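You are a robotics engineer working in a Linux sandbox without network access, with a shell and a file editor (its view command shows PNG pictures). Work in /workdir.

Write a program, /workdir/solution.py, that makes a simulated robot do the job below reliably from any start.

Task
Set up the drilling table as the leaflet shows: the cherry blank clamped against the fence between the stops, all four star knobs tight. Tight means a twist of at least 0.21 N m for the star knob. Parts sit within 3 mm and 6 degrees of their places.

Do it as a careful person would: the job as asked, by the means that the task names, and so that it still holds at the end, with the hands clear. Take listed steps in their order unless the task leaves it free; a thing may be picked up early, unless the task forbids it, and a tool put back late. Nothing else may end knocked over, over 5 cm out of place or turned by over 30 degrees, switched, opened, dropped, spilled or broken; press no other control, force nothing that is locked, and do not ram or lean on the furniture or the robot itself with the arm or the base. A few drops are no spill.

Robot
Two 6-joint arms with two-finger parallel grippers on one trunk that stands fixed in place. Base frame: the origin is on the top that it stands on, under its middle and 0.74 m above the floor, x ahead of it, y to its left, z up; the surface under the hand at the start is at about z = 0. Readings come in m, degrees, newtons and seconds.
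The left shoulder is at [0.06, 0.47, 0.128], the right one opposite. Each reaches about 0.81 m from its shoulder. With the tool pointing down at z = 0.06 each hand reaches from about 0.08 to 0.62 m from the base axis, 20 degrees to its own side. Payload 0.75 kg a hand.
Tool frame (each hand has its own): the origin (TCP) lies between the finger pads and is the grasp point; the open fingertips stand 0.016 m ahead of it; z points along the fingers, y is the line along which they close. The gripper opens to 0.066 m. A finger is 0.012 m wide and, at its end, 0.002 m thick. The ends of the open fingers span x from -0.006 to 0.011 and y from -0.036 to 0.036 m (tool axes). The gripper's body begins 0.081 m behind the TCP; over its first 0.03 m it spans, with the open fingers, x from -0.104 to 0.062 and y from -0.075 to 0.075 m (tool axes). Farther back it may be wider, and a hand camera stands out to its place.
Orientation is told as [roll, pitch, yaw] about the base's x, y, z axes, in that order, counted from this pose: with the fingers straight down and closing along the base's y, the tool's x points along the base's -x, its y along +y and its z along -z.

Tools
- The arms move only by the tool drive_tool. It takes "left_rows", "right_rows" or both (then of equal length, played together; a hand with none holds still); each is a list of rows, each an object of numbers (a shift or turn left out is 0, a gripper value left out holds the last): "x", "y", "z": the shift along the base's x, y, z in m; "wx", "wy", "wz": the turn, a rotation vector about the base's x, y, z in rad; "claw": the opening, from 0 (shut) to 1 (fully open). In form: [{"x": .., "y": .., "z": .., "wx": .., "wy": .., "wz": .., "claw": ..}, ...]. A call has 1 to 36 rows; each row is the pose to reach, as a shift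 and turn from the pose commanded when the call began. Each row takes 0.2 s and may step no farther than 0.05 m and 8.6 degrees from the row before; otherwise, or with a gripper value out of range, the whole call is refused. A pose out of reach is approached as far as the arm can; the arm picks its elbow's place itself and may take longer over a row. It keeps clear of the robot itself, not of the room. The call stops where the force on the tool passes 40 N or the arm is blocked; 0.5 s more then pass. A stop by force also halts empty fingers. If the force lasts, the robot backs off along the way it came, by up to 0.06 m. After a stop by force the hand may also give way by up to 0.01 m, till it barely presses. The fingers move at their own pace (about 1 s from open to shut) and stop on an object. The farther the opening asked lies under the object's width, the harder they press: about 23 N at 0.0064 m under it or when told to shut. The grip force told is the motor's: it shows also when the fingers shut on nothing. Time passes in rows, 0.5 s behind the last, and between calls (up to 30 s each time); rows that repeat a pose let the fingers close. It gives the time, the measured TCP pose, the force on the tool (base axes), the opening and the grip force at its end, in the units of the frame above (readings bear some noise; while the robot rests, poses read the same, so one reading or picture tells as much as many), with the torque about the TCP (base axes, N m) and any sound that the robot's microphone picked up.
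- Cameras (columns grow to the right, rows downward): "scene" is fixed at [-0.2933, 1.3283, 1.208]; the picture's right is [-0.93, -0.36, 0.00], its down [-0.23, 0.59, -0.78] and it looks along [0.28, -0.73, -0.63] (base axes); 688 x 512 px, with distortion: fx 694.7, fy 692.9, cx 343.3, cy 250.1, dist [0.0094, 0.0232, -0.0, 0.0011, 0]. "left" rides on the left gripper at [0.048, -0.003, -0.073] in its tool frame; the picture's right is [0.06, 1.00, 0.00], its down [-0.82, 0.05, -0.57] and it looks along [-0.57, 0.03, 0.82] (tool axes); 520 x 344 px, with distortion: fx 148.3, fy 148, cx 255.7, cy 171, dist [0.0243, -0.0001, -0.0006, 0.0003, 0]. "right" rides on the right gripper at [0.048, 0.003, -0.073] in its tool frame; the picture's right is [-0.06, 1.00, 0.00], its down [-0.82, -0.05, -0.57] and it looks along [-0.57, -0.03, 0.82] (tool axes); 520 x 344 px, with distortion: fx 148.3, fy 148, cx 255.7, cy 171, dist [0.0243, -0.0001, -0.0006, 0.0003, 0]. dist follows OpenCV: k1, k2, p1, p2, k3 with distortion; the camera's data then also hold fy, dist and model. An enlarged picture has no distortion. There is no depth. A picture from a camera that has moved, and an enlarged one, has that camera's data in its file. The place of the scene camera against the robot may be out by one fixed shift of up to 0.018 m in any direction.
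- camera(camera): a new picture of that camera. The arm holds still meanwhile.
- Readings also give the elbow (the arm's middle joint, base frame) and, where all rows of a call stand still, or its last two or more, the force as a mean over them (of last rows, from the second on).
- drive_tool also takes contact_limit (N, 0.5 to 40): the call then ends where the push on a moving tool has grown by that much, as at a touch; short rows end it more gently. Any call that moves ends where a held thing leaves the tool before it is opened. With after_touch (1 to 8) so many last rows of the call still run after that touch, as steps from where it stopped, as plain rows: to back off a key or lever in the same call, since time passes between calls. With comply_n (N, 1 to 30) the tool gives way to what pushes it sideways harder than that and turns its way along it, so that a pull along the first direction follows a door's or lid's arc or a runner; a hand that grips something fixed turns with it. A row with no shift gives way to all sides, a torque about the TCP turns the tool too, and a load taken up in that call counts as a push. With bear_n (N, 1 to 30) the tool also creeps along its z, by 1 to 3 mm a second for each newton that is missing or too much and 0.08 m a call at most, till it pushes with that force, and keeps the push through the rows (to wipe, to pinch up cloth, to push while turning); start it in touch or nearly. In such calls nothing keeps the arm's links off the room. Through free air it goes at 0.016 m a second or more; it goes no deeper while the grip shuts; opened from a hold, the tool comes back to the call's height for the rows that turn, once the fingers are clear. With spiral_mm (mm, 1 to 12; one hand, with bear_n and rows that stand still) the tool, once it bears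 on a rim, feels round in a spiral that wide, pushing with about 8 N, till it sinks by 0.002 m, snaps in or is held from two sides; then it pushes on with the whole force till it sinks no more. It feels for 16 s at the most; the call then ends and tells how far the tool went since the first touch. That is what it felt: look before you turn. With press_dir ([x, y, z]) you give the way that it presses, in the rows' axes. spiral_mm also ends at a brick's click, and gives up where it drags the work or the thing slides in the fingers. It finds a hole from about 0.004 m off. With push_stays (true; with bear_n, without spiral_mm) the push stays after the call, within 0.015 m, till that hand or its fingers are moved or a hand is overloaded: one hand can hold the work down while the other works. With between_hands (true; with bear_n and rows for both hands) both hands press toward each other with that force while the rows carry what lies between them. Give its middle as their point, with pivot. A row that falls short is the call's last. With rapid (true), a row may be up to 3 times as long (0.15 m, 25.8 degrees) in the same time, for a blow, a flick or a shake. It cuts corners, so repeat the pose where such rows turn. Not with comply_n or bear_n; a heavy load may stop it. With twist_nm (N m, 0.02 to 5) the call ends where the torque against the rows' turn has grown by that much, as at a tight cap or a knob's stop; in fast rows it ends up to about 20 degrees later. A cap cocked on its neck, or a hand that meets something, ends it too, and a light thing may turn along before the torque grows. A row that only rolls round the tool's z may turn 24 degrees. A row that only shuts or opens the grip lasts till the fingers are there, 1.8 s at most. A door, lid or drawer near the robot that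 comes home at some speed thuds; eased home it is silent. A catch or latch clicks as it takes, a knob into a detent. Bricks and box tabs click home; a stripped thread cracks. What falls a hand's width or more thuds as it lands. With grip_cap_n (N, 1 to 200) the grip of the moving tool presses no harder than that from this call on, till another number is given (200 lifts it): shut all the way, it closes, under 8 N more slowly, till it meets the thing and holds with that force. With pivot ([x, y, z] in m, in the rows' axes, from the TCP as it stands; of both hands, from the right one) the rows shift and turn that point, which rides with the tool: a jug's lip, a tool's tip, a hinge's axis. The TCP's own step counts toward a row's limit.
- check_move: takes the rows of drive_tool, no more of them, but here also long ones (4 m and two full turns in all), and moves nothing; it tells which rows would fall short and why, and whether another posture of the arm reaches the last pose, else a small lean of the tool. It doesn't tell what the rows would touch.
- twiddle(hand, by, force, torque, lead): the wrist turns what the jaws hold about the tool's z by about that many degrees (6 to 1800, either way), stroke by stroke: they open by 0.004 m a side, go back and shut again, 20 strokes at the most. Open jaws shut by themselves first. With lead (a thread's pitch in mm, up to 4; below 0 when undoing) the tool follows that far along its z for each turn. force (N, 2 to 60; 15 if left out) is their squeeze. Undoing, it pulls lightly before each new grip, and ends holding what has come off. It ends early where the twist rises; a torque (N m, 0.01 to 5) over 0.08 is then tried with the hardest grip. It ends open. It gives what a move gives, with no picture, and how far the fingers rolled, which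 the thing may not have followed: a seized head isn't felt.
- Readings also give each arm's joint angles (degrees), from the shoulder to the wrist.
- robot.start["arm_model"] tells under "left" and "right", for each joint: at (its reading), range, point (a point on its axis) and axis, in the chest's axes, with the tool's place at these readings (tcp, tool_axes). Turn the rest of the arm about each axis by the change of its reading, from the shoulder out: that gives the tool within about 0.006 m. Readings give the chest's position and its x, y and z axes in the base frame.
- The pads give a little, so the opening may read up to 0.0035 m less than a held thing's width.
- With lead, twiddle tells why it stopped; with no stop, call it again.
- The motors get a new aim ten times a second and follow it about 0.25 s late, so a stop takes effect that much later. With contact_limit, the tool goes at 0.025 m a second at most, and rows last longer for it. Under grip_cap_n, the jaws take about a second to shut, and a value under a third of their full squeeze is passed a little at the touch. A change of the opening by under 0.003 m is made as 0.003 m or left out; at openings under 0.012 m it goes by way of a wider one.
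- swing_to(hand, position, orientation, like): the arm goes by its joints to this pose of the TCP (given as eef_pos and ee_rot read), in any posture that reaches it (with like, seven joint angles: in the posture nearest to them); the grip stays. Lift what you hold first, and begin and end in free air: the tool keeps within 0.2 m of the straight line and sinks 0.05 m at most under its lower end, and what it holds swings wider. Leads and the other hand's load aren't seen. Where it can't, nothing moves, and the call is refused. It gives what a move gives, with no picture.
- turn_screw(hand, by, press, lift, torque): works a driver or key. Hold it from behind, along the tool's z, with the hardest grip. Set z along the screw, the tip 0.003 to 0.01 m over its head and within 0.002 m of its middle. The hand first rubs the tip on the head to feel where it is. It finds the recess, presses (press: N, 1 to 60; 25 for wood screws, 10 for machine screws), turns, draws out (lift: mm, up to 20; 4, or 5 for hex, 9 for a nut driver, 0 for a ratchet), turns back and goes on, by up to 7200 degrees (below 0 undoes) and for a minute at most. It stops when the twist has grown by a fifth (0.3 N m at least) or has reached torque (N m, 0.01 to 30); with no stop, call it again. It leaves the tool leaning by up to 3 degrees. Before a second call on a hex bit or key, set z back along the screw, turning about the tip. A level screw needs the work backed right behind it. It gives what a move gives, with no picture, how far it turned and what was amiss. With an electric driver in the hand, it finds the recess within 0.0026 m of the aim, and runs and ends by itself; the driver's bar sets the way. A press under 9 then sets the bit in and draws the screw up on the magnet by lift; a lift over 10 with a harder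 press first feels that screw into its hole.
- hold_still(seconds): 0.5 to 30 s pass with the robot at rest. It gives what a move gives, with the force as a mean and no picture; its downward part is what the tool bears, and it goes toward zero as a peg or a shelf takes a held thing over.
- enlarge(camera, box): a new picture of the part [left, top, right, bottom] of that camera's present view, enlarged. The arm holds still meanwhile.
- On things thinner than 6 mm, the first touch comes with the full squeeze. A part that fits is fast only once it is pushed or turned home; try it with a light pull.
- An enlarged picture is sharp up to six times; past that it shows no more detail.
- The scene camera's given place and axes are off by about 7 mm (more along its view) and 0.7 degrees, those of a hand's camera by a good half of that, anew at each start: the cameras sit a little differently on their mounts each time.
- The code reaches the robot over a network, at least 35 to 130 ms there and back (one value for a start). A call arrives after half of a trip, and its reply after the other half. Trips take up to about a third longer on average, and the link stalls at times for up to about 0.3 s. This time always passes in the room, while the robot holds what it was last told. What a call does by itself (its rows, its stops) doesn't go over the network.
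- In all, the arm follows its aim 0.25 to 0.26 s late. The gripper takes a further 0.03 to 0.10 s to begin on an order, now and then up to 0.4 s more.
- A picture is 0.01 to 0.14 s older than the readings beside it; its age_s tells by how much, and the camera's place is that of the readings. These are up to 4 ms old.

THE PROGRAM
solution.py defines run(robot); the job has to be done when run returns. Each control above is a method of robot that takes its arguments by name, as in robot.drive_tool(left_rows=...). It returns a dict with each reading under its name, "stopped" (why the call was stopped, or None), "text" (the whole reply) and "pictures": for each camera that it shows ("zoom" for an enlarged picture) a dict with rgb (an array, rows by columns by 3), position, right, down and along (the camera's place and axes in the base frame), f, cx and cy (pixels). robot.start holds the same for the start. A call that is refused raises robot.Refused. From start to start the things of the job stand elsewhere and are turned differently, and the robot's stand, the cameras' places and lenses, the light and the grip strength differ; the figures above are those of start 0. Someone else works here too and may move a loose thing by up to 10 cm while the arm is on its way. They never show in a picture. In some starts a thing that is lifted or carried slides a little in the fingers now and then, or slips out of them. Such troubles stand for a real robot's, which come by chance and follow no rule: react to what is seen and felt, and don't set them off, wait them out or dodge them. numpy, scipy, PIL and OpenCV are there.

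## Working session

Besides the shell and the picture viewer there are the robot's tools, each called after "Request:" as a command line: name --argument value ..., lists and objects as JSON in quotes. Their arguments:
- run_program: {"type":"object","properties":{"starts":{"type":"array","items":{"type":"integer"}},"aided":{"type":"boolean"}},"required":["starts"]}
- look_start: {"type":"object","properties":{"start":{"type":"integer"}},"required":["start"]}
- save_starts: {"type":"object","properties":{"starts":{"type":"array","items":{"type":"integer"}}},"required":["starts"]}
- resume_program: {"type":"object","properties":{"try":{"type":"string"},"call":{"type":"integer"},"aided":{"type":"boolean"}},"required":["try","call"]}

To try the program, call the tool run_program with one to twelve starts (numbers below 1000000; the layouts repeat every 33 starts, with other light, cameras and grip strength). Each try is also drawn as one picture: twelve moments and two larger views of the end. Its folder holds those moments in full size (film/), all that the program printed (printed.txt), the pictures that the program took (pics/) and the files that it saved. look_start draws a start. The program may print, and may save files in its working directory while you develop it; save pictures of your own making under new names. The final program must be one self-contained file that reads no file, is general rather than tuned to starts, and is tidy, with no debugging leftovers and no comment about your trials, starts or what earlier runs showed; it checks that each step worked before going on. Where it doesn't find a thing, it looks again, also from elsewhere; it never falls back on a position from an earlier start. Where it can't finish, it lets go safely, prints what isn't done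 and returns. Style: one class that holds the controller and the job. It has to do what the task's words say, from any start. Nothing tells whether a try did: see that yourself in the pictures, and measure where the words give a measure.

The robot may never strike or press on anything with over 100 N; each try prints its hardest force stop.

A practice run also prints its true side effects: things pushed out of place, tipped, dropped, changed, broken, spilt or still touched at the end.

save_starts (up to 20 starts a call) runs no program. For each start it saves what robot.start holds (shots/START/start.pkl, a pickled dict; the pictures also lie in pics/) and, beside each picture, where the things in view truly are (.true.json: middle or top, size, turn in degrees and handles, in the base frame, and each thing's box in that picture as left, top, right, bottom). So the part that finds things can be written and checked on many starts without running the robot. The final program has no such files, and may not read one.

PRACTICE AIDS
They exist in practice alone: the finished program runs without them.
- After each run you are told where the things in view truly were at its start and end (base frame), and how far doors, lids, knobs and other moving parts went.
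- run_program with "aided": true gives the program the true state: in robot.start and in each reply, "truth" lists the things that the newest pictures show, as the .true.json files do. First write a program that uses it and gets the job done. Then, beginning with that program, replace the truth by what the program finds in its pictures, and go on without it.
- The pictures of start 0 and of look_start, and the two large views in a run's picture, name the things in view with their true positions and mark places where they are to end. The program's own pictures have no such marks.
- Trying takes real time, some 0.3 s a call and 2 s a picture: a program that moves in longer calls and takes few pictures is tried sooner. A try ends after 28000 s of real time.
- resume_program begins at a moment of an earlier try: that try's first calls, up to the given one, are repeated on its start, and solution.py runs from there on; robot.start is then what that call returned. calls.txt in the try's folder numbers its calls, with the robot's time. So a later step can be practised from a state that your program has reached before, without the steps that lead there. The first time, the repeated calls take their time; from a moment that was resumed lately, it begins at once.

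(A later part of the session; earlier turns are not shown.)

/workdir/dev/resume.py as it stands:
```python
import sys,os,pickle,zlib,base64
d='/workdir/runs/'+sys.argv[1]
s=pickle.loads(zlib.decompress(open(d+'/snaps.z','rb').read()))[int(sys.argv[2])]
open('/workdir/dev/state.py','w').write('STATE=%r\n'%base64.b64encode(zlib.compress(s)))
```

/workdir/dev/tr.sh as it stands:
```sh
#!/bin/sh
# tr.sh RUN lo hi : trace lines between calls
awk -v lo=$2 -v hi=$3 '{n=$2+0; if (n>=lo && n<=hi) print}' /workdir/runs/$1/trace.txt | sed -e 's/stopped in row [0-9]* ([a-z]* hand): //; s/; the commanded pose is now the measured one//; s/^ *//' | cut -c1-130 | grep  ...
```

View /workdir/v/m1.png

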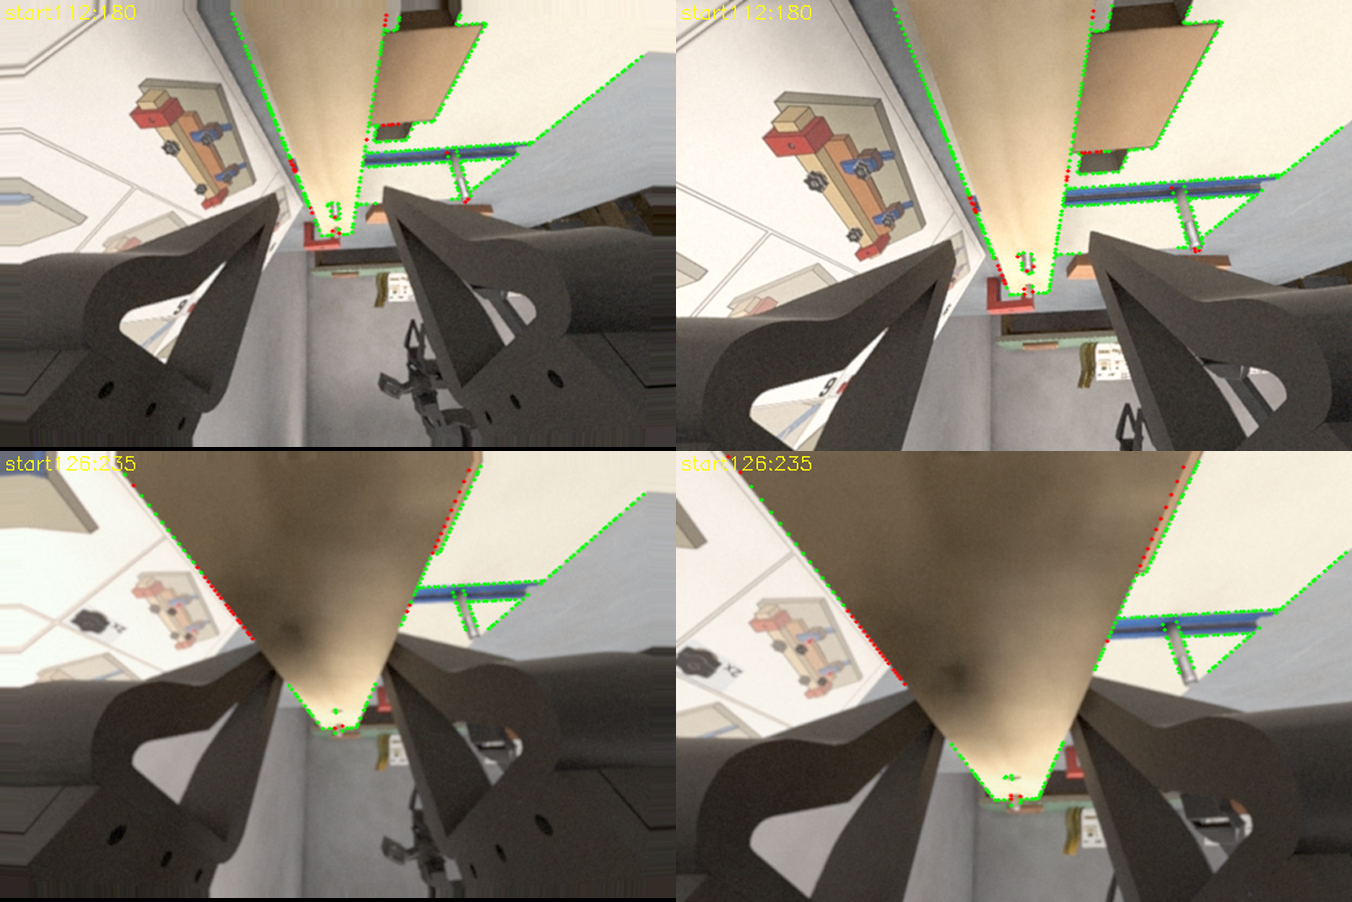

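```bash
cd /workdir; sh dev/tr.sh 034_start126 146 177 "^(m |claw|allows|check)" | cut -c1-90 | head -30; cat > dev/g9.py <<'EOF'
import re,glob,numpy as np,collections
D=collections.defaultdict(list)
for d in sorted(glob.glob('/workdir/runs/03[34]_*')):
    name=None;first=False
    for l in open(d+'/trace.txt',errors='ignore'):
        s=l.split()
        if not s: continue
        if s[0]=='plan' and 'via None' in l: name=s[3]
        elif s[0]=='plan': name=None
        if s[0]=='approach': first=True
        if s[0]=='lower' and first and name: D[name].append((s[2]=='True',float(s[6]),float(s[7]))); first=False
for k,v in D.items():
    v=np.array(v); r=np.hypot(v[:,1],v[:,2]); print(k,len(v),'first try ok %.2f'%v[:,0].mean(),'lateral ok %.1f  bad %s'%(r[v[:,0]>0].mean(),r[v[:,0]==0].round(1)))
EOF
python3 dev/g9.py
```

```text
follow 146-146 True r z69.2 err -0.1 0.0 0.2 -0.1 -0.3 0.2 F [0, -1, -1]
follow 147-147 True r z38.6 err 0.1 -0.4 0.4 0.1 -0.1 0.1 F [1, 1, 0]
follow 149-149 True r z73.6 err 0.5 0.5 2.0 0.1 -0.2 -0.2 F [0, -1, -4]
travel 152-152 True r z136.1 err 0.4 -1.4 -4.2 -0.4 -0.0 -0.0 F [-9, -6, -10]
follow 155-155 True r z129.8 err 0.8 -0.4 3.8 0.1 -0.5 -0.1 F [-5, -4, -7]
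follow 156-156 True r z129.8 err 0.5 -0.7 -2.7 -0.4 0.1 0.1 F [-5, -5, -8]
follow 157-157 True r z129.8 err 1.0 -0.3 1.1 -0.1 -0.1 -0.2 F [0, -1, -5]
follow 158-158 True r z129.8 err -0.3 -0.9 -1.6 -0.3 0.1 -0.1 F [-10, -8, -9]
follow 161-161 True r z131.1 err -0.5 0.7 -0.7 -0.1 0.1 0.1 F [-2, -1, -5]
follow 162-162 True r z131.1 err 0.6 0.4 1.2 0.1 -0.1 -0.1 F [2, 1, -4]
approach 152-162 ..
follow 163-163 True r z127.8 err 0.4 -0.3 0.9 -0.2 0.0 -0.2 F [0, 0, -4]
follow 164-164 True r z124.3 err 0.3 0.6 2.7 0.2 -0.1 -0.4 F [-2, -2, -4]
follow 165-165 True r z122.4 err 0.6 1.1 4.5 0.9 -0.1 -0.3 F [4, 3, -1]
follow 166-166 True r z122.4 err 1.0 1.5 4.5 0.6 -0.2 -0.2 F [13, 11, 3]
lower 163-166 False level 53.2 miss 1.1 1.8 58.0 0.6 -0.2 -0.2
follow 167-167 True r z124.9 err 2.1 2.0 1.8 0.4 -0.4 -0.2 F [16, 13, 3]
feel 167-167 None
follow 168-168 True r z122.2 err -0.6 -0.1 4.5 0.3 -0.4 0.1 F [-11, -9, -7]
follow 169-169 True r z122.2 err 0.5 1.2 4.8 0.5 -0.2 -0.0 F [8, 6, 0]
lower 168-169 False level 53.2 miss 0.6 1.6 58.1 0.5 -0.2 -0.0
follow 172-172 True r z132.0 err -0.1 0.2 3.4 0.3 -0.3 -0.0 F [0, 0, -5]
follow 173-173 True r z132.0 err 0.2 -0.0 -1.1 -0.1 0.0 0.0 F [-4, -4, -7]
follow 174-174 True r z126.4 err 0.3 -0.2 0.4 0.2 -0.0 -0.1 F [-7, -7, -9]
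follow 175-175 True r z122.3 err 0.8 1.1 4.2 0.6 -0.2 -0.1 F [5, 3, -2]
follow 176-176 True r z121.9 err 0.9 1.2 4.4 0.8 -0.2 -0.2 F [4, 3, -2]
lower 174-176 False level 53.2 miss 1.0 1.8 57.6 0.8 -0.2 -0.2
follow 177-177 True r z124.3 err 0.2 1.4 2.3 0.4 -0.1 0.2 F [0, 1, -3]
feel 177-177 None
sink 163-238 False
insert 20 first try ok 1.00 lateral ok 0.5  bad []
fence 27 first try ok 0.63 lateral ok 0.9  bad [1.4 1.4 1.5 1.1 1.8 1.2 2.2 2.1 1.3 1.6]
knob 80 first try ok 0.53 lateral ok 0.7  bad [2.7 2.2 1.3 2.6 0.4 2.8 1.4 1.3 0.9 1.1 1.  0.4 0.9 1.2 0.5 0.7 1.4 1.6
 1.2 1.7 0.6 1.2 0.4 0.7 0.9 1.5 1.8 1.6 0.7 1.1 1.2 1.  1.5 0.3 3.  1.3
 1.4 0.6]
block 40 first try ok 1.00 lateral ok 0.7  bad []
blank 21 first try ok 1.00 lateral ok 0.7  bad []
riser 40 first try ok 0.97 lateral ok 0.8  bad [1.5]
arm 40 first try ok 1.00 lateral ok 0.8  bad []
```

```bash
cd /workdir && ls && cat mk.sh && wc -l src/* && cat src/00_head* src/10_models*
```

```text
__pycache__
dev
mk.sh
pics
runs
shots
solution.py
src
start0
v
#!/bin/sh
cd /workdir
if [ -n "$2" ]; then python3 dev/resume.py $2 $3; S=dev/state.py; fi
if [ -n "$1" ]; then cat src/*.py dev/harness.py dev/trace.py $S dev/$1.py > solution.py; else cat src/*.py > solution.py; fi; python3 -m py_compile solution.py
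  122 src/00_head.py
  210 src/10_models.py
  229 src/20_vision.py
  150 src/25_spot.py
  231 src/30_arm.py
  348 src/40_job.py
  301 src/50_pick.py
  216 src/60_knob.py
 1807 total
"""Sets up the drilling table: insert, fence, knobs, stops, blank, risers, hold-down arms, knobs.

Every part is found, and every fit is aimed, by matching the edges of a small model of it to
the pictures of the hand cameras. The table serves as the target on which the arms calibrate
themselves. Poses are 4 x 4 matrices; lengths are in metres, except in the models' drawings.
"""
from itertools import product
from types import SimpleNamespace as Record

import cv2
import numpy as np
from scipy.linalg import block_diag
from scipy.ndimage import gaussian_filter1d
from scipy.spatial import ConvexHull
from scipy.spatial.transform import Rotation

X, Y, Z = np.eye(3)
DEG = np.pi / 180
MM = 1e-3
DOWN = np.diag([-1.0, 1.0, -1.0, 1.0])      # the tool with its fingers straight down


def among(record, records):
    """Whether this very record is one of these."""
    return any(record is each for each in records)


# ---------------------------------------------------------------- poses

def shift(x=0.0, y=0.0, z=0.0):
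    pose = np.eye(4)
    pose[:3, 3] = x, y, z
    return pose


def turn(axis, angle, about=(0.0, 0.0, 0.0)):
    pose = np.eye(4)
    pose[:3, :3] = cv2.Rodrigues(np.asarray(axis, float) * angle)[0]
    pose[:3, 3] = about - pose[:3, :3] @ about
    return pose


def flat(x, y, yaw=0.0, z=0.0):
    return shift(x, y, z) @ turn(Z, yaw)


def tool_pose(place, yaw, tilt=0.0):
    """The tool with its camera facing along yaw and its fingers tilted that way."""
    return shift(*place) @ turn(Z, yaw) @ turn(Y, -tilt) @ DOWN


def inverse(pose):
    back = np.eye(4)
    back[:3, :3] = pose[:3, :3].T
    back[:3, 3] = -pose[:3, :3].T @ pose[:3, 3]
    return back


def carry(pose, points):
    return np.asarray(points) @ pose[:3, :3].T + pose[:3, 3]


def from_vector(vector):
    """The pose of a shift and a rotation vector."""
    return shift(*vector[:3]) @ turn(vector[3:], 1.0)


def to_vector(pose):
    return gap(np.eye(4), pose)


def gap(start, goal):
    """Shift and rotation vector, in base axes, that lead from one pose to another."""
    return np.concatenate([goal[:3, 3] - start[:3, 3], cv2.Rodrigues(goal[:3, :3] @ start[:3, :3].T)[0].ravel()])


def moved(pose, step):
    """The pose after a shift and a turn about its own origin, both in base axes."""
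    result = turn(step[3:], 1.0) @ pose
    result[:3, 3] = pose[:3, 3] + step[:3]
    return result


def line(start, goal, stride):
    """Poses along the straight way from one pose to another, without the first."""
    step = gap(start, goal)
    count = int(max(norm(step[:3]) / stride, norm(step[3:]) / (6 * DEG))) + 1
    return [moved(start, share * step) for share in np.linspace(0, 1, count + 1)[1:]]


def raised(pose, height):
    return shift(z=height) @ pose


def slid(pose, x, y, yaw=0.0):
    """The pose after a level shift and a turn about the vertical through its own origin."""
    return moved(pose, np.array([x, y, 0, 0, 0, yaw]))


def heading(pose):
    return np.arctan2(pose[1, 0] - pose[0, 1], pose[0, 0] + pose[1, 1])


def lean(pose):
    return np.arccos(np.clip(pose[2, 2], -1, 1))


def wrap(angle, period=2 * np.pi):
    return (angle + period / 2) % period - period / 2


def unit(vectors):
    return vectors / np.maximum(np.linalg.norm(vectors, axis=-1, keepdims=True), 1e-12)


def norm(vector):
    return float(np.linalg.norm(vector))


def doubt_of(shifts, turns):
    """The covariance of a pose from its spread in millimetres and in degrees."""
    return np.diag(np.square(np.r_[np.broadcast_to(shifts, 3) * MM, np.broadcast_to(turns, 3) * DEG]))


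# ---------------------------------------------------------------- models, drawn in millimetres

EDGE_STEP = 1.0 * MM
# Red, green, blue, and how far the brightness may be off (as a logarithm).
BENCH, BLACK, HOLE, MASK = (112, 112, 112, 0.45), (28, 28, 28, 0.4), (14, 10, 8, 0.3), (20, 20, 20, 9.0)
BEIGE, POCKET, BLUE = (200, 192, 165, 0.1), (110, 105, 90, 1.0), (35, 90, 175, 0.7)
MAPLE, CHERRY, WALNUT = (235, 195, 140, 0.1), (190, 126, 86, 0.15), (122, 85, 68, 0.15)
FIBRE, RED, GREY = (145, 106, 72, 0.15), (190, 55, 42, 0.15), (70, 70, 72, 0.6)
STEEL, BRASS, PAPER = (140, 140, 140, 0.8), (95, 75, 30, 0.7), (225, 218, 212, 0.3)

TOP, TRACK, REAR, FRONT, PIN = 30, 70, 70, -45, 135.5     # table top, tracks, studs, fence pins
REAR_TIP, FRONT_TIP = 88.2, 78.4                          # tips of the studs


def solid(corners, colour):
    corners = np.asarray(corners, float) * MM
    middle = (corners.min(0) + corners.max(0)) / 2
    return Record(planes=np.unique(ConvexHull(corners).equations.round(9), axis=0), corners=corners,
                  middle=middle, radius=np.linalg.norm(corners - middle, axis=1).max(), colour=colour)


def both(half, middle=0.0):
    return middle - half, middle + half


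def box(xs, ys, zs, colour):
    return solid([(x, y, z) for x in xs for y in ys for z in zs], colour)


def circle(x, y, z, radius, count=24):
    angles = np.arange(count) * 2 * np.pi / count
    return np.c_[x + radius * np.cos(angles), y + radius * np.sin(angles), np.full(count, z)]


def rod(x, y, radius, zs, colour):
    return solid(np.vstack([circle(x, y, z, radius, 12) for z in zs]), colour)


def loop(corners):
    corners = np.asarray(corners, float)
    return list(zip(corners, np.roll(corners, -1, 0)))


def mirrored(half):
    return list(half) + [(-a, b) for a, b in half[::-1]]


def extruded(profile, axis, ends):
    """The edges of a profile that is drawn out along an axis."""
    first, last = (np.insert(np.asarray(profile, float), axis, end, 1) for end in ends)
    return loop(first) + loop(last) + list(zip(first, last))


def make_model(solids, lines=(), rods=(), holes=(), mass=0.0, top=0.0, grips=(), topples=(), **traits):
    """Convex solids, points along their edges, and the ways in which the thing can lie.

    Rods and holes stand upright. topples lists, from the best to the worst, the other ways to lie: the axis and
    the angle that the thing is tipped by, and the grips that it then offers. A grip is the fingers' heading, the
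    width between them, their tips' x from the thing's middle and their height, and any extra effort.
    """
    lines, solids = list(lines), list(solids)
    for x, y, radius, low, high in rods:
        solids.append(solid(np.vstack([circle(x, y, low, radius, 12), circle(x, y, high - 1.2, radius, 12),
                                       circle(x, y, high, radius - 0.9, 12)]), STEEL))
    for x, y, radius, low, high in holes:
        solids.append(rod(x, y, radius, (low - 0.02, high + 0.02), HOLE))
        lines += loop(circle(x, y, low, radius)) + loop(circle(x, y, high, radius))
    points, tangents = [np.empty((0, 3))], [np.empty((0, 3))]
    for start, end in np.array(lines, float) * MM:
        count = max(1, round(norm(end - start) / EDGE_STEP))
        points.append(start + ((np.arange(count) + 0.5) / count)[:, None] * (end - start))
        tangents.append(np.tile(unit(end - start), (count, 1)))
    corners = np.vstack([piece.corners for piece in solids])
    middle = (corners.min(0) + corners.max(0)) / 2
    lyings = [Record(pose=shift(*-middle[:2]), top=top, grips=grips)]
    for axis, angle, *offered in topples:
        pose = turn(axis, angle * DEG) @ shift(*-middle)
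        heights = carry(pose, corners)[:, 2]
        lyings.append(Record(pose=raised(pose, -heights.min()), top=np.ptp(heights) / MM, grips=offered))
    return Record(solids=solids, points=np.vstack(points), tangents=np.vstack(tangents), rods=np.array(rods) * MM,
                  corners=corners, middle=middle, radius=np.linalg.norm(corners - middle, axis=1).max(),
                  mass=mass, top=top, lyings=lyings, **traits)


def table_model():
    xs, pocket, recess, inner, floor = both(110), both(28.7, 20), both(14.2, 20), TRACK - 10.5, TOP - 18
    half = [(28.7, 28.7), (14.2, 28.7), (14.2, 46.1)]
    cross = [(20 + x, y) for x, y in mirrored(half) + [(-x, -y) for x, y in mirrored(half)]]
    solids = [box(xs, both(170), (0, floor), POCKET), box((xs[0], pocket[0]), both(inner), (0, TOP), BEIGE),
              box((pocket[1], xs[1]), both(inner), (0, TOP), BEIGE)]
    lines = loop([(x, y, TOP) for x, y in mirrored([(109.8, -170), (109.8, 170)])])
    lines += loop([(x, y, TOP) for x, y in cross]) + loop([(x, y, floor) for x, y in cross])
    rods = []
    for side in (-1, 1):
        y, notch = side * TRACK, (side * 28.7, side * 46.1)
        solids += [box(xs, (side * (TRACK + 10.5), side * 170), (0, TOP), BEIGE),
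                   box(pocket, (notch[1], side * inner), (0, TOP), BEIGE),
                   box((pocket[0], recess[0]), notch, (0, TOP), BEIGE),
                   box((recess[1], pocket[1]), notch, (0, TOP), BEIGE),
                   box(xs, both(10.5, y), (0, TOP - 5.7), BEIGE), box(xs, both(10.5, y), (TOP - 5.7, TOP - 5.5), BLUE)]
        for edge in (-1, 1):
            solids.append(box(xs, (y + edge * 5, y + edge * 10.5), (TOP - 5.5, TOP), BLUE))
            lines.append([(x, y + edge * 10.5, TOP) for x in xs])
        for x, tip in ((REAR, REAR_TIP), (FRONT, FRONT_TIP)):
            rods.append((x, y, 3.9, TOP - 5.5, tip))
            lines += loop(circle(x, y, tip, 3.0, 16))
    return make_model(solids, lines, rods, name="drilling table", symmetry=1, colour=BLUE, top=TOP)


def block_model(name, half_x, half_y, height, colour, **traits):
    return make_model([box(both(half_x), both(half_y), (0, height), colour)],
                      extruded(mirrored([(half_x, -half_y), (half_x, half_y)]), 2, (0, height)),
                      name=name, colour=colour, top=height, **traits)


def fence_model():
    xs = both(20)
    solids = [box(xs, both(165), (10, 45), MAPLE)]
    solids += [box(xs, (side * 15, side * 165), (0, 10), MAPLE) for side in (-1, 1)]
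    return make_model(solids, extruded(mirrored([(15, 10), (15, 0), (165, 0), (165, 45)]), 0, xs),
                      rods=[(0, y, 3.9, 45, 57) for y in both(PIN)], holes=[(0, y, 4.8, 0, 45) for y in both(TRACK)],
                      name="maple fence", symmetry=2, colour=MAPLE, top=45, mass=0.4, grips=[(90, 40, 0, 22)],
                      topples=[(Y, 35), (Y, 90, (90, 35, -1, 24))])


def stop_model():
    ys = both(15)
    solids = [box(both(38), ys, (45, 58), RED)] + [box((side * 20.8, side * 38), ys, (0, 45), RED) for side in (-1, 1)]
    return make_model(solids, extruded(mirrored([(20.8, 45), (20.8, 0), (38, 0), (38, 58)]), 1, ys),
                      holes=[(0, 0, 4.8, 45, 58)], name="stop block", symmetry=2, colour=RED, top=58,
                      grips=[(0, 30, 0, 48)],
                      topples=[(Y, 90), (X, 90, (0, 58, 29, 9), (0, 58, -29, 9)), (X, 180, (0, 30, 29, 34))])


def riser_model():
    xs = both(20)
    solids = [box(xs, both(19), (5, 24), WALNUT), box(xs, both(4.55), (0, 5), WALNUT)]
    solids += [box(xs, (side * 11.4, side * 19), (24, 30), WALNUT) for side in (-1, 1)]
    profile = mirrored([(4.55, 0), (4.55, 5), (19, 5), (19, 30), (11.4, 30), (11.4, 24)])
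    return make_model(solids, extruded(profile, 0, xs), holes=[(0, 0, 4.65, 0, 24)], name="walnut riser", symmetry=2,
                      colour=WALNUT, top=30, grips=[(0, 38, 0, 11), (90, 40, 0, 11)],
                      topples=[(Y, 90), (X, 90), (X, 180, (0, 38, 0, 6), (90, 40, 0, 6))])


def clamp_model():
    body, nose = [(-20, 0), (50.3, 0), (50.3, 16), (-20, 16)], [(50.3, 0), (74, 0), (74, 6.3), (50.3, 15.8)]
    solids = [solid([(x, y, z) for x, z in profile for y in both(half)], BLUE)
              for profile, half in ((body, 11), (nose, 10.3))]
    return make_model(solids, extruded(body, 1, both(11)) + extruded(nose, 1, both(10.3)), holes=[(0, 0, 5.0, 0, 16)],
                      name="hold-down arm", symmetry=1, colour=BLUE, top=16, grips=[(0, 22, 6, 4), (180, 22, 6, 4)],
                      topples=[(Y, -90), (X, 90, (0, 16, 0, 6), (180, 16, 0, 6)),
                               (X, -90, (0, 16, 0, 6), (180, 16, 0, 6)), (X, 180, (0, 22, 0, 3), (180, 22, 0, 3))])


def knob_model():
    star = circle(0, 0, 0, 1, 36)[:, :2] * np.tile([19, 17.8, 15.35, 14.35, 15.35, 17.8], 6)[:, None]
    lobes = [solid([(x, y, z) for x, y in [(0, 0), *np.roll(star, 3 - 6 * lobe, 0)[:7]] for z in (9.2, 21.2)], GREY)
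             for lobe in range(6)]
    lines = loop([(x, y, 21.2) for x, y in star]) + loop([(x, y, 9.2) for x, y in star]) + loop(circle(0, 0, 0, 10.3))
    return make_model(lobes + [rod(0, 0, 10.3, (0, 9.2), BRASS)], lines,
                      holes=[(0, 0, 3.5, 0, 9), (0, 0, 4.8, 9, 21.2)],
                      name="star knob", symmetry=6, colour=GREY, top=21.2, grips=[(30, 32, 0, 6), (0, 38, 0, 6, 3)],
                      topples=[(Y, 54), (Y, 90), (Y, 180, (0, 38, 0, 2))])


def leaflet_model():
    profile = [(0, 0), (193, 0), (147, 265)]
    return make_model([solid([(x, y, z) for x, z in profile for y in both(210)], PAPER)],
                      loop([(0, -210, 0), (0, 210, 0), (147, 210, 265), (147, -210, 265)]), name="leaflet")


def stand_model():
    """The robot's mast and the pedestals of its arms."""
    solids = [rod(0, 0, 52, (0, 35), MASK), rod(0, 0, 34, (35, 100), MASK), rod(0, 0, 22, (100, 500), MASK)]
    for y in both(470):
        solids += [rod(60, y, 105, (0, 8), BENCH), rod(60, y, 62, (0, 140), MASK)]
    return make_model(solids)


def finger_model(opening, margin=0.0):
    """Both fingers in the tool's frame; with a margin, as a mask that also covers their roots."""
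    solids, lines = [], []
    for side in (-1, 1):
        def place(x, y, z):
            return np.array([x, side * (opening / MM / 2 + y), z])
        near, near_out, far = place(7.7, 0, 16.1), place(7.7, 2.1, 16.1), place(-2.2, 0, 16.1)
        back, shoulder = place(-26.3, 6.6, -52), place(18.1, 24.9, -36)
        corners = [near, near_out, far, place(-2.2, 2.1, 16.1), back, place(-26.3, 24.9, -52),
                   shoulder, place(18.1, 5, -36)]
        if margin:
            root = [place(x, y, z) for x, z in ((18, -31), (28, -42), (28, -60), (-27, -52), (0, -80), (-27, -80))
                    for y in (4, 36)]
            solids += [solid([corner + way * margin for corner in piece for way in (X, -X, Y, -Y, Z)], MASK)
                       for piece in (corners, root)]
        else:
            solids.append(solid(corners, BLACK))
            lines += [(near, far), (far, far + 0.7 * (back - far)), (near_out, near_out + 0.6 * (shoulder - near_out))]
    return make_model(solids, lines)


TABLE, FENCE, STOP, RISER = table_model(), fence_model(), stop_model(), riser_model()
CLAMP, KNOB = clamp_model(), knob_model()
INSERT = block_model("backer insert", 27.9, 27.9, 17.8, FIBRE, symmetry=4, grips=[(0, 56, 0, 5)], topples=[(X, 90)])
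BLANK = block_model("cherry blank", 27.4, 119.5, 19, CHERRY, symmetry=2, mass=0.14, grips=[(90, 55, 0, 5)],
                    topples=[(Y, 50), (Y, 90, (90, 19, 0, 38))])
RACK, LEAFLET = block_model("rack", 70, 28, 11.5, FIBRE, symmetry=2), leaflet_model()
ROBOT = [(stand_model(), np.eye(4))]
KIT = ((FENCE, 1), (BLANK, 1), (RACK, 1), (STOP, 2), (CLAMP, 2), (INSERT, 1), (RISER, 2), (KNOB, 4))
```

```bash
cd /workdir && cat src/40_job*
```

```text
# ---------------------------------------------------------------- the job

def make_seat(model, pose, entry=0.0, slack=3.0):
    """Where a part belongs, how many millimetres above that its fit begins, and up to how many it is home."""
    return Record(model=model, poses=alike(model, pose), entry=entry * MM, slack=slack * MM)


def nearest(poses, pose):
    """The one of these poses that is turned most like the other."""
    return min(poses, key=lambda each: norm(gap(each, pose)[3:]))


def sits(part, seat):
    miss = gap(nearest(seat.poses, part.pose), part.pose)
    skew = (11 if part.model is KNOB else 5) * DEG
    return norm(miss[:2]) < 2.8 * MM and abs(miss[2]) < 1.2 * seat.slack and norm(miss[3:]) < skew


class DrillingTableJob:
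    """Drives both arms, keeps track of the parts and works through the leaflet."""

    def __init__(self, robot):
        self.robot = robot
        self.readings = robot.start
        self.arms = [make_arm(robot.start, hand) for hand in ("left", "right")]
        self.table = None
        self.leaflet, self.parts, self.landmarks = [], [], []
        self.busy = self.arms[1]
        for arm in self.arms:
            self.update(arm)
            arm.command = arm.joints + play(arm, arm.joints)[0]

    # ------------------------------------------------------------ moving

    def update(self, arm):
        rough = np.radians(self.readings[arm.name + "_joint angles"])[MOVING]
        exact = backward(arm, read_pose(self.readings, arm.name), rough)
        arm.joints = rough if exact is None else exact
        arm.opening = self.readings[arm.name + "_grip_width"]

    def pose(self, arm):
        return true_pose(arm, arm.joints)

    def send(self, arm, aims, opening=None, **options):
        """Commands these joint angles, each in as few rows as may be; tells whether they all ran."""
        commands = [arm.command]
        for aim in aims:
            commands += short_steps(arm, commands[-1], aim)
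        for first in range(1, len(commands), 36):
            chunk = commands[first:first + 36]
            self.readings = self.robot.drive_tool(**rows_for(arm, chunk, opening), **options)
            arm.command = chunk[-1]
            for each in self.arms:
                self.update(each)
            if self.readings["stopped"] or any("out of reach" in key for key in self.readings):
                middle, half = play(arm, arm.joints)
                arm.command, arm.moves = arm.joints + np.clip(0, middle - half, middle + half), 0
                return False
        return True

    def allows(self, arm, path, opening):
        """Asks the robot whether the arm could follow this path without meeting the robot's own body."""
        commands = lead(arm, path)
        del commands[-5:-1]
        while len(commands) > 36:
            del commands[:len(commands) - 16:2]
        return not any("fall short" in key for key in self.robot.check_move(**rows_for(arm, commands, opening)))

    def drive(self, arm, path, touching=False, **options):
        """Leads the joints through a list of angles; tells whether nothing stopped them."""
        commands = lead(arm, path)
        if "twist_nm" in options:     # a stop by torque takes its axis from the first row, which has to be a plain turn
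            commands[0] = arm.command + (path[0] - arm.joints) / 2
        if not self.send(arm, commands, **options):
            return False
        if not touching:
            arm.moves += 1
            arm.command = arm.command + max(1 / arm.moves, 0.35) * (arm.joints - path[-1])
        return True

    def follow(self, arm, poses, **options):
        """Moves the tool through poses that lie close together."""
        path = path_through(arm, poses, arm.joints)
        return path is not None and self.drive(arm, path, **options)

    def straight(self, arm, goal, stride=0.012, **options):
        return self.follow(arm, line(self.pose(arm), goal, stride), **options)

    def settle(self, arm, goal, tolerance, **options):
        """Moves straight to the goal, and again while the tool ends beside it."""
        for _ in range(4):
            if not self.straight(arm, goal, **options) or norm(gap(self.pose(arm), goal)[:3] * (1, 1, 0.3)) < tolerance:
                return

    def route(self, arm, goal):
        """Joint angles that lead up, across above all low things, and down to the goal.

        Where the leaflet or the robot's stand is in the way, the hand crosses nearer to its shoulder or farther ahead.
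        """
        start, points = self.pose(arm), hand_points(arm.opening, arm.grip, arm.held and arm.held.model)
        up, down, tall = aloft(arm, start, points), aloft(arm, goal, points), ROBOT + self.leaflet
        for retreat, ahead in [(0.0, 0.0)] + [way * step for step in np.arange(0.04, 0.25, 0.04) for way in np.eye(2)]:
            ends = [joints_for(arm, aloft(arm, shift(ahead) @ pose, points, retreat)) for pose in (up, down)]
            if ends[0] is None or ends[1] is None:
                continue
            first, last = (true_pose(arm, joints) for joints in ends)
            count = int(max(norm(gap(first, last)[:3]) / 0.025, np.abs(ends[1] - ends[0]).max() / (5 * DEG))) + 2
            across = [aloft(arm, true_pose(arm, joints), points) for joints in np.linspace(*ends, count)]
            path = path_through(arm, line(start, up, 0.025) + line(up, first, 0.025)[:-1] + across[:-1]
                                + line(last, down, 0.025) + line(down, goal, 0.025), arm.joints)
            if path:
                room = [clearance(carry(true_pose(arm, joints), points), tall) for joints in [arm.joints] + path]
                if min(room) > min(20 * MM, room[0] - 3 * MM, room[-1] - 3 * MM):
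                    return path
        return None

    def call_on(self, arm):
        """Gets the other arm out of this one's way."""
        if self.busy and self.busy is not arm:
            self.park(self.busy)
        arm.trim = np.zeros(6)

    def travel(self, arm, goal, **options):
        """Goes to a pose through free air."""
        self.call_on(arm)
        self.busy, path = arm, self.route(arm, goal)
        return path is not None and self.drive(arm, path, **options)

    def park(self, arm):
        self.travel(arm, tool_pose((0.27, 0.44 * arm.side, 0.24), 0.0))
        self.busy = None

    def claw(self, arm, opening):
        """Eases whatever push the hand has, and then moves the fingers."""
        middle, half = play(arm, arm.joints)
        if np.any(np.abs(arm.command - arm.joints - middle) > 0.5 * half + 0.2 * DEG):
            self.send(arm, [arm.joints + middle])
        self.send(arm, [arm.command], opening)

    # ------------------------------------------------------------ looking

    def eye(self, arm):
        return self.pose(arm) @ from_vector(arm.errors[6:12]) @ arm.mount

    def picture(self, arm):
        view = make_view(self.robot.camera(camera=arm.name)["pictures"][arm.name], self.eye(arm), arm.balance)
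        view.masks = self.masks(arm)
        return view

    def close_up(self, arm, view, points):
        """An enlarged view of these points."""
        pixels = np.clip(project(view, points)[0], 0, view.size)
        half = view.size * np.clip(np.max(np.ptp(pixels, axis=0) / view.size) * 0.62, 0.18, 0.4)
        middle = np.clip((pixels.min(0) + pixels.max(0)) / 2, half, view.size - half)
        reply = self.robot.enlarge(camera=arm.name, box=[int(side) for side in np.r_[middle - half, middle + half]])
        close = make_view(reply["pictures"]["zoom"], view.pose, arm.balance)
        close.masks = view.masks
        return close

    def masks(self, arm):
        return [(finger_model(arm.opening, 1.5), self.pose(arm))] + ROBOT

    def things(self, *without):
        """All that is known to stand on the bench or to be held."""
        for arm in self.arms:
            if arm.held:
                arm.held.pose = self.pose(arm) @ arm.grip
        bodies = [(part.model, part.pose) for part in self.parts if not among(part, without)]
        return bodies + self.leaflet + ([] if among(TABLE, without) else [(TABLE, self.table)])

    # ------------------------------------------------------------ calibrating

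    def find_fingers(self, arm):
        """Learns where the camera sits from where it sees the fingers."""
        tool, fingers = self.pose(arm), [(finger_model(arm.opening), self.pose(arm))]
        wide = self.picture(arm)
        wide.masks = []
        views = [wide, self.close_up(arm, wide, carry(tool, fingers[0][0].points))]
        starts = [start for spread in (4, 8) for start in search(wide, fingers, tool, doubt_of(spread, 0.3), keep=5)]
        fit = max((refine(views, fingers, tool, doubt_of(4.5, 0.3), start=start) for start in starts),
                  key=lambda each: each.share)
        if fit.share > 0.8:
            arm.mount = inverse(tool) @ inverse(fit.move) @ tool @ arm.mount
        return fit.share > 0.8

    def whiten(self, arm, view):
        """Learns the camera's colour cast from the grey bench."""
        hide(view, view.masks)
        colours, shown = seen_from_above(view, GROUND)
        colours = colours[shown > 0]
        tints = tint(colours)
        counts, reds, greens = np.histogram2d(*tints.T, bins=41, range=[(-0.3, 0.3)] * 2,
                                              weights=colours.mean(1) < np.percentile(colours.mean(1), 70))
        red, green = np.unravel_index(cv2.GaussianBlur(counts, (0, 0), 1.5).argmax(), counts.shape)
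        bench = np.median(colours[np.linalg.norm(tints - (reds[red], greens[green]), axis=1) < 0.05], 0)
        arm.balance = arm.balance * bench.mean() / bench

    def learn(self, arm, fit):
        """Corrects the arm's errors by a fit of the table, and trims away what they leave unexplained."""
        before = true_pose(arm, arm.joints) @ from_vector(arm.errors[6:12])
        seen = inverse(fit.move) @ before
        arm.trim = np.zeros(6)
        noise = fit.doubt + doubt_of(0.5, 0.12)
        start = arm.errors
        for _ in range(3):
            rates = error_rates(arm)
            miss = to_vector(inverse(self.pose(arm) @ from_vector(arm.errors[6:12])) @ seen)
            gain = arm.doubt @ rates.T @ np.linalg.inv(rates @ arm.doubt @ rates.T + noise)
            arm.errors = start + gain @ (miss + rates @ (arm.errors - start))
        arm.doubt = arm.doubt - gain @ rates @ arm.doubt
        arm.doubt = (arm.doubt + arm.doubt.T) / 2
        arm.trim = gap(self.pose(arm), seen @ inverse(from_vector(arm.errors[6:12])))

    def sight_table(self, arm, views):
        """Places the hand and its views by the table and by what is fast on it; tells whether that worked."""
        arm.doubt[12:, 12:] += doubt_of((0.3, 0.3, 0), (0, 0, 0.03))     # the table may slide a little
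        bodies = [(TABLE, self.table)] + [(part.model, part.pose) for part in self.landmarks]
        rates, others = error_rates(arm), self.things(TABLE, *self.landmarks)
        for doubt in (doubt_of(1.2, 0.3), doubt_of(6, 1.5)):
            fit = match(views, bodies, self.pose(arm), 4 * rates @ arm.doubt @ rates.T + doubt, others)
            if fit.share > 0.6 and fit.count >= 60:
                break
        else:
            return False
        self.learn(arm, fit)
        for view in views:
            view.pose, view.masks = self.eye(arm), self.masks(arm)
        return True

    def find_table(self, arm):
        """The arm's first sight of the table, which may be anywhere ahead of the robot."""
        for x, y in ((0.33, 0.06), (0.25, 0.02), (0.38, 0.16), (0.25, 0.2), (0.3, -0.03)):
            pose = tool_pose((x, y * arm.side, 0.23), 0.0, 10 * DEG)
            if not (self.travel(arm, pose, opening=FULL_OPENING) and self.find_fingers(arm)):
                continue
            self.whiten(arm, self.picture(arm))
            view = self.picture(arm)
            hide(view, view.masks)
            places = [place for z in np.arange(-45, 46, 15)
                      for place in spot([view], TABLE, TABLE.lyings[0], GROUND + z * MM * Z, [], 2)]
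            places.sort(key=lambda pair: -pair[0])
            fits = [(match([view], [(TABLE, pose)], raised(pose, TOP * MM), doubt_of(10, (4, 4, 3)), enough=1.0), pose)
                    for _, spotted in places[:4] for pose in ways_to_lie(TABLE, spotted)]
            fit, pose = max(fits, key=lambda pair: pair[0].share, default=(None, None))
            if fit and fit.share > 0.78:
                if self.table is None:
                    self.table = flat(*pose[:2, 3], heading(pose))
                self.learn(arm, Record(move=fit.move @ pose @ inverse(self.table), doubt=doubt_of(1, 0.3)))
                return True
        return False

    def calibrate(self, arm):
        """Looks at the table from all round, so that the arm's errors can be told apart."""
        outward = self.table[:2, 3] - arm.shoulder[:2]
        bearing = np.arctan2(outward[1], outward[0])
        views = []
        for back, aside, height, yaw, tilt, roll in ((0.14, 0.0, 0.17, 0, 0, 0), (0.11, 0.07, 0.16, -70, 0, 10),
                                                     (0.12, 0.02, 0.15, -130, -12, 0), (0.20, 0.0, 0.14, 0, 28, -12),
                                                     (0.11, -0.07, 0.16, 70, 0, -10), (0.12, -0.02, 0.15, 130, -12, 0),
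                                                     (0.08, 0.0, 0.14, 0, 15, 12)):
            place = carry(flat(*arm.shoulder[:2], bearing), (min(norm(outward) - back, 0.5), aside, height))
            if self.travel(arm, tool_pose(place, bearing + yaw * DEG, tilt * DEG) @ turn(X, roll * DEG)):
                view = self.picture(arm)
                if self.sight_table(arm, [view]):
                    views.append(view)
        if views and not self.leaflet:
            self.find_leaflet(views)
        if arm is self.arms[0]:
            drift = flat(*arm.errors[12:14], arm.errors[17])
            self.table = inverse(drift) @ self.table
            self.leaflet = [(model, inverse(drift) @ pose) for model, pose in self.leaflet]
            arm.errors[12:] = to_vector(inverse(drift) @ from_vector(arm.errors[12:]))
        return len(views) >= 3

    # ------------------------------------------------------------ finding the parts

    def find_leaflet(self, views):
        """The leaflet's easel stands somewhere behind the table, where the hands have to keep clear of it."""
        views = sorted(views, key=lambda view: -view.pose[0, 2])[:4]
        fits = []
        for y in np.arange(-0.16, 0.17, 0.08):
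            pose = self.table @ shift(0.17, y)
            fits.append(match(views, [(LEAFLET, pose)], pose, doubt_of((30, 35, 1), (0.3, 0.3, 8)), self.things(), 1.0))
            fits[-1].pose = fits[-1].move @ pose
        fit = max(fits, key=lambda each: each.share * min(each.count, 150))
        if fit.share > 0.6:
            self.leaflet = [(LEAFLET, fit.pose)]

    def survey_views(self, arm):
        """Pictures of the arm's side of the bench, from above."""
        views = []
        for bearing, reach, tilt in ((5, 0.27, -28), (60, 0.27, -28), (110, 0.27, -28),
                                     (78, 0.40, -15), (40, 0.40, -15), (5, 0.40, -15),
                                     (15, 0.51, 0), (48, 0.51, 0), (76, 0.51, 0)):
            bearing *= -arm.side * DEG
            for nearer in (0.0, 0.05, 0.1):
                place = carry(flat(*arm.shoulder[:2], bearing), (reach - nearer, 0, 0.2))
                pose = tool_pose(place, bearing, tilt * DEG + nearer * 3)
                if clearance(carry(pose, hand_points(FULL_OPENING)), self.leaflet) > 25 * MM:
                    if self.travel(arm, pose, opening=FULL_OPENING):
                        views.append(self.picture(arm))
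                    break
        return views

    def is_new(self, part, pose):
        """Whether a part seen at this pose is none of the others."""
        others = [(other.model, other.pose) for other in self.parts
                  if other is not part and (among(other.model, (part.model, RACK)) or not other.fitted)]
        return stands_free(part.model, pose, others)

    def sightings(self, views, model, lyings, keep, former):
        """The poses in which the views seem to show parts of this kind, the likeliest first."""
        others, found = self.things(), []
        ground = ground_with(others if len(lyings) > 1 else [(TABLE, self.table)])
        places = [place for lying in lyings for place in spot(views, model, lying, ground, others + ROBOT, keep)]
        for score, pose in places + [(0.2, part.pose) for part in former if part.model is model]:
            fits = [identify([view], model, pose, doubt_of((4, 4, 2), (1, 1, 5)), others)
                    for view in best_views(views, model, pose)[:2]]
            fit = max(fits, key=lambda each: each.share * (each.count > 12))
            if fit.share > (0.6 if len(lyings) == 1 else 0.3):
                found.append((fit.share + score / 2, fit.pose))
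        return [pose for _, pose in sorted(found, key=lambda pair: -pair[0])]

    def take_stock(self, views, upset):
        """Finds anew all parts that are not fitted yet; those of the kind that may have fallen get a close look."""
        former = [part for part in self.parts if not part.fitted]
        self.parts = [part for part in self.parts if part.fitted]
        for view in views:
            hide(view, view.masks + self.things())
        for model, number in sorted(KIT, key=lambda pair: pair[0] is upset):
            missing, tried = number - sum(part.model is model for part in self.parts), []
            lyings = model.lyings if model is upset else model.lyings[:1]
            for pose in self.sightings(views, model, lyings, missing + 4, former) if missing else []:
                part, place = Record(model=model, pose=pose, fitted=model is RACK), carry(pose, model.middle)[:2]
                fresh = self.is_new(part, pose) and all(norm(place - other) > 20 * MM for other in tried)
                if missing and fresh and len(tried) < 8:
                    tried.append(place)
                    if model is not upset or self.look_over(part, self.recognise):
                        self.parts.append(part)
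                        missing -= 1
                        for view in views:
                            hide(view, [(model, part.pose)])

    def survey(self, upset=None):
        arms = sorted(self.arms, key=lambda arm: arm is not self.busy)
        self.take_stock([view for arm in arms for view in self.survey_views(arm)], upset)
```

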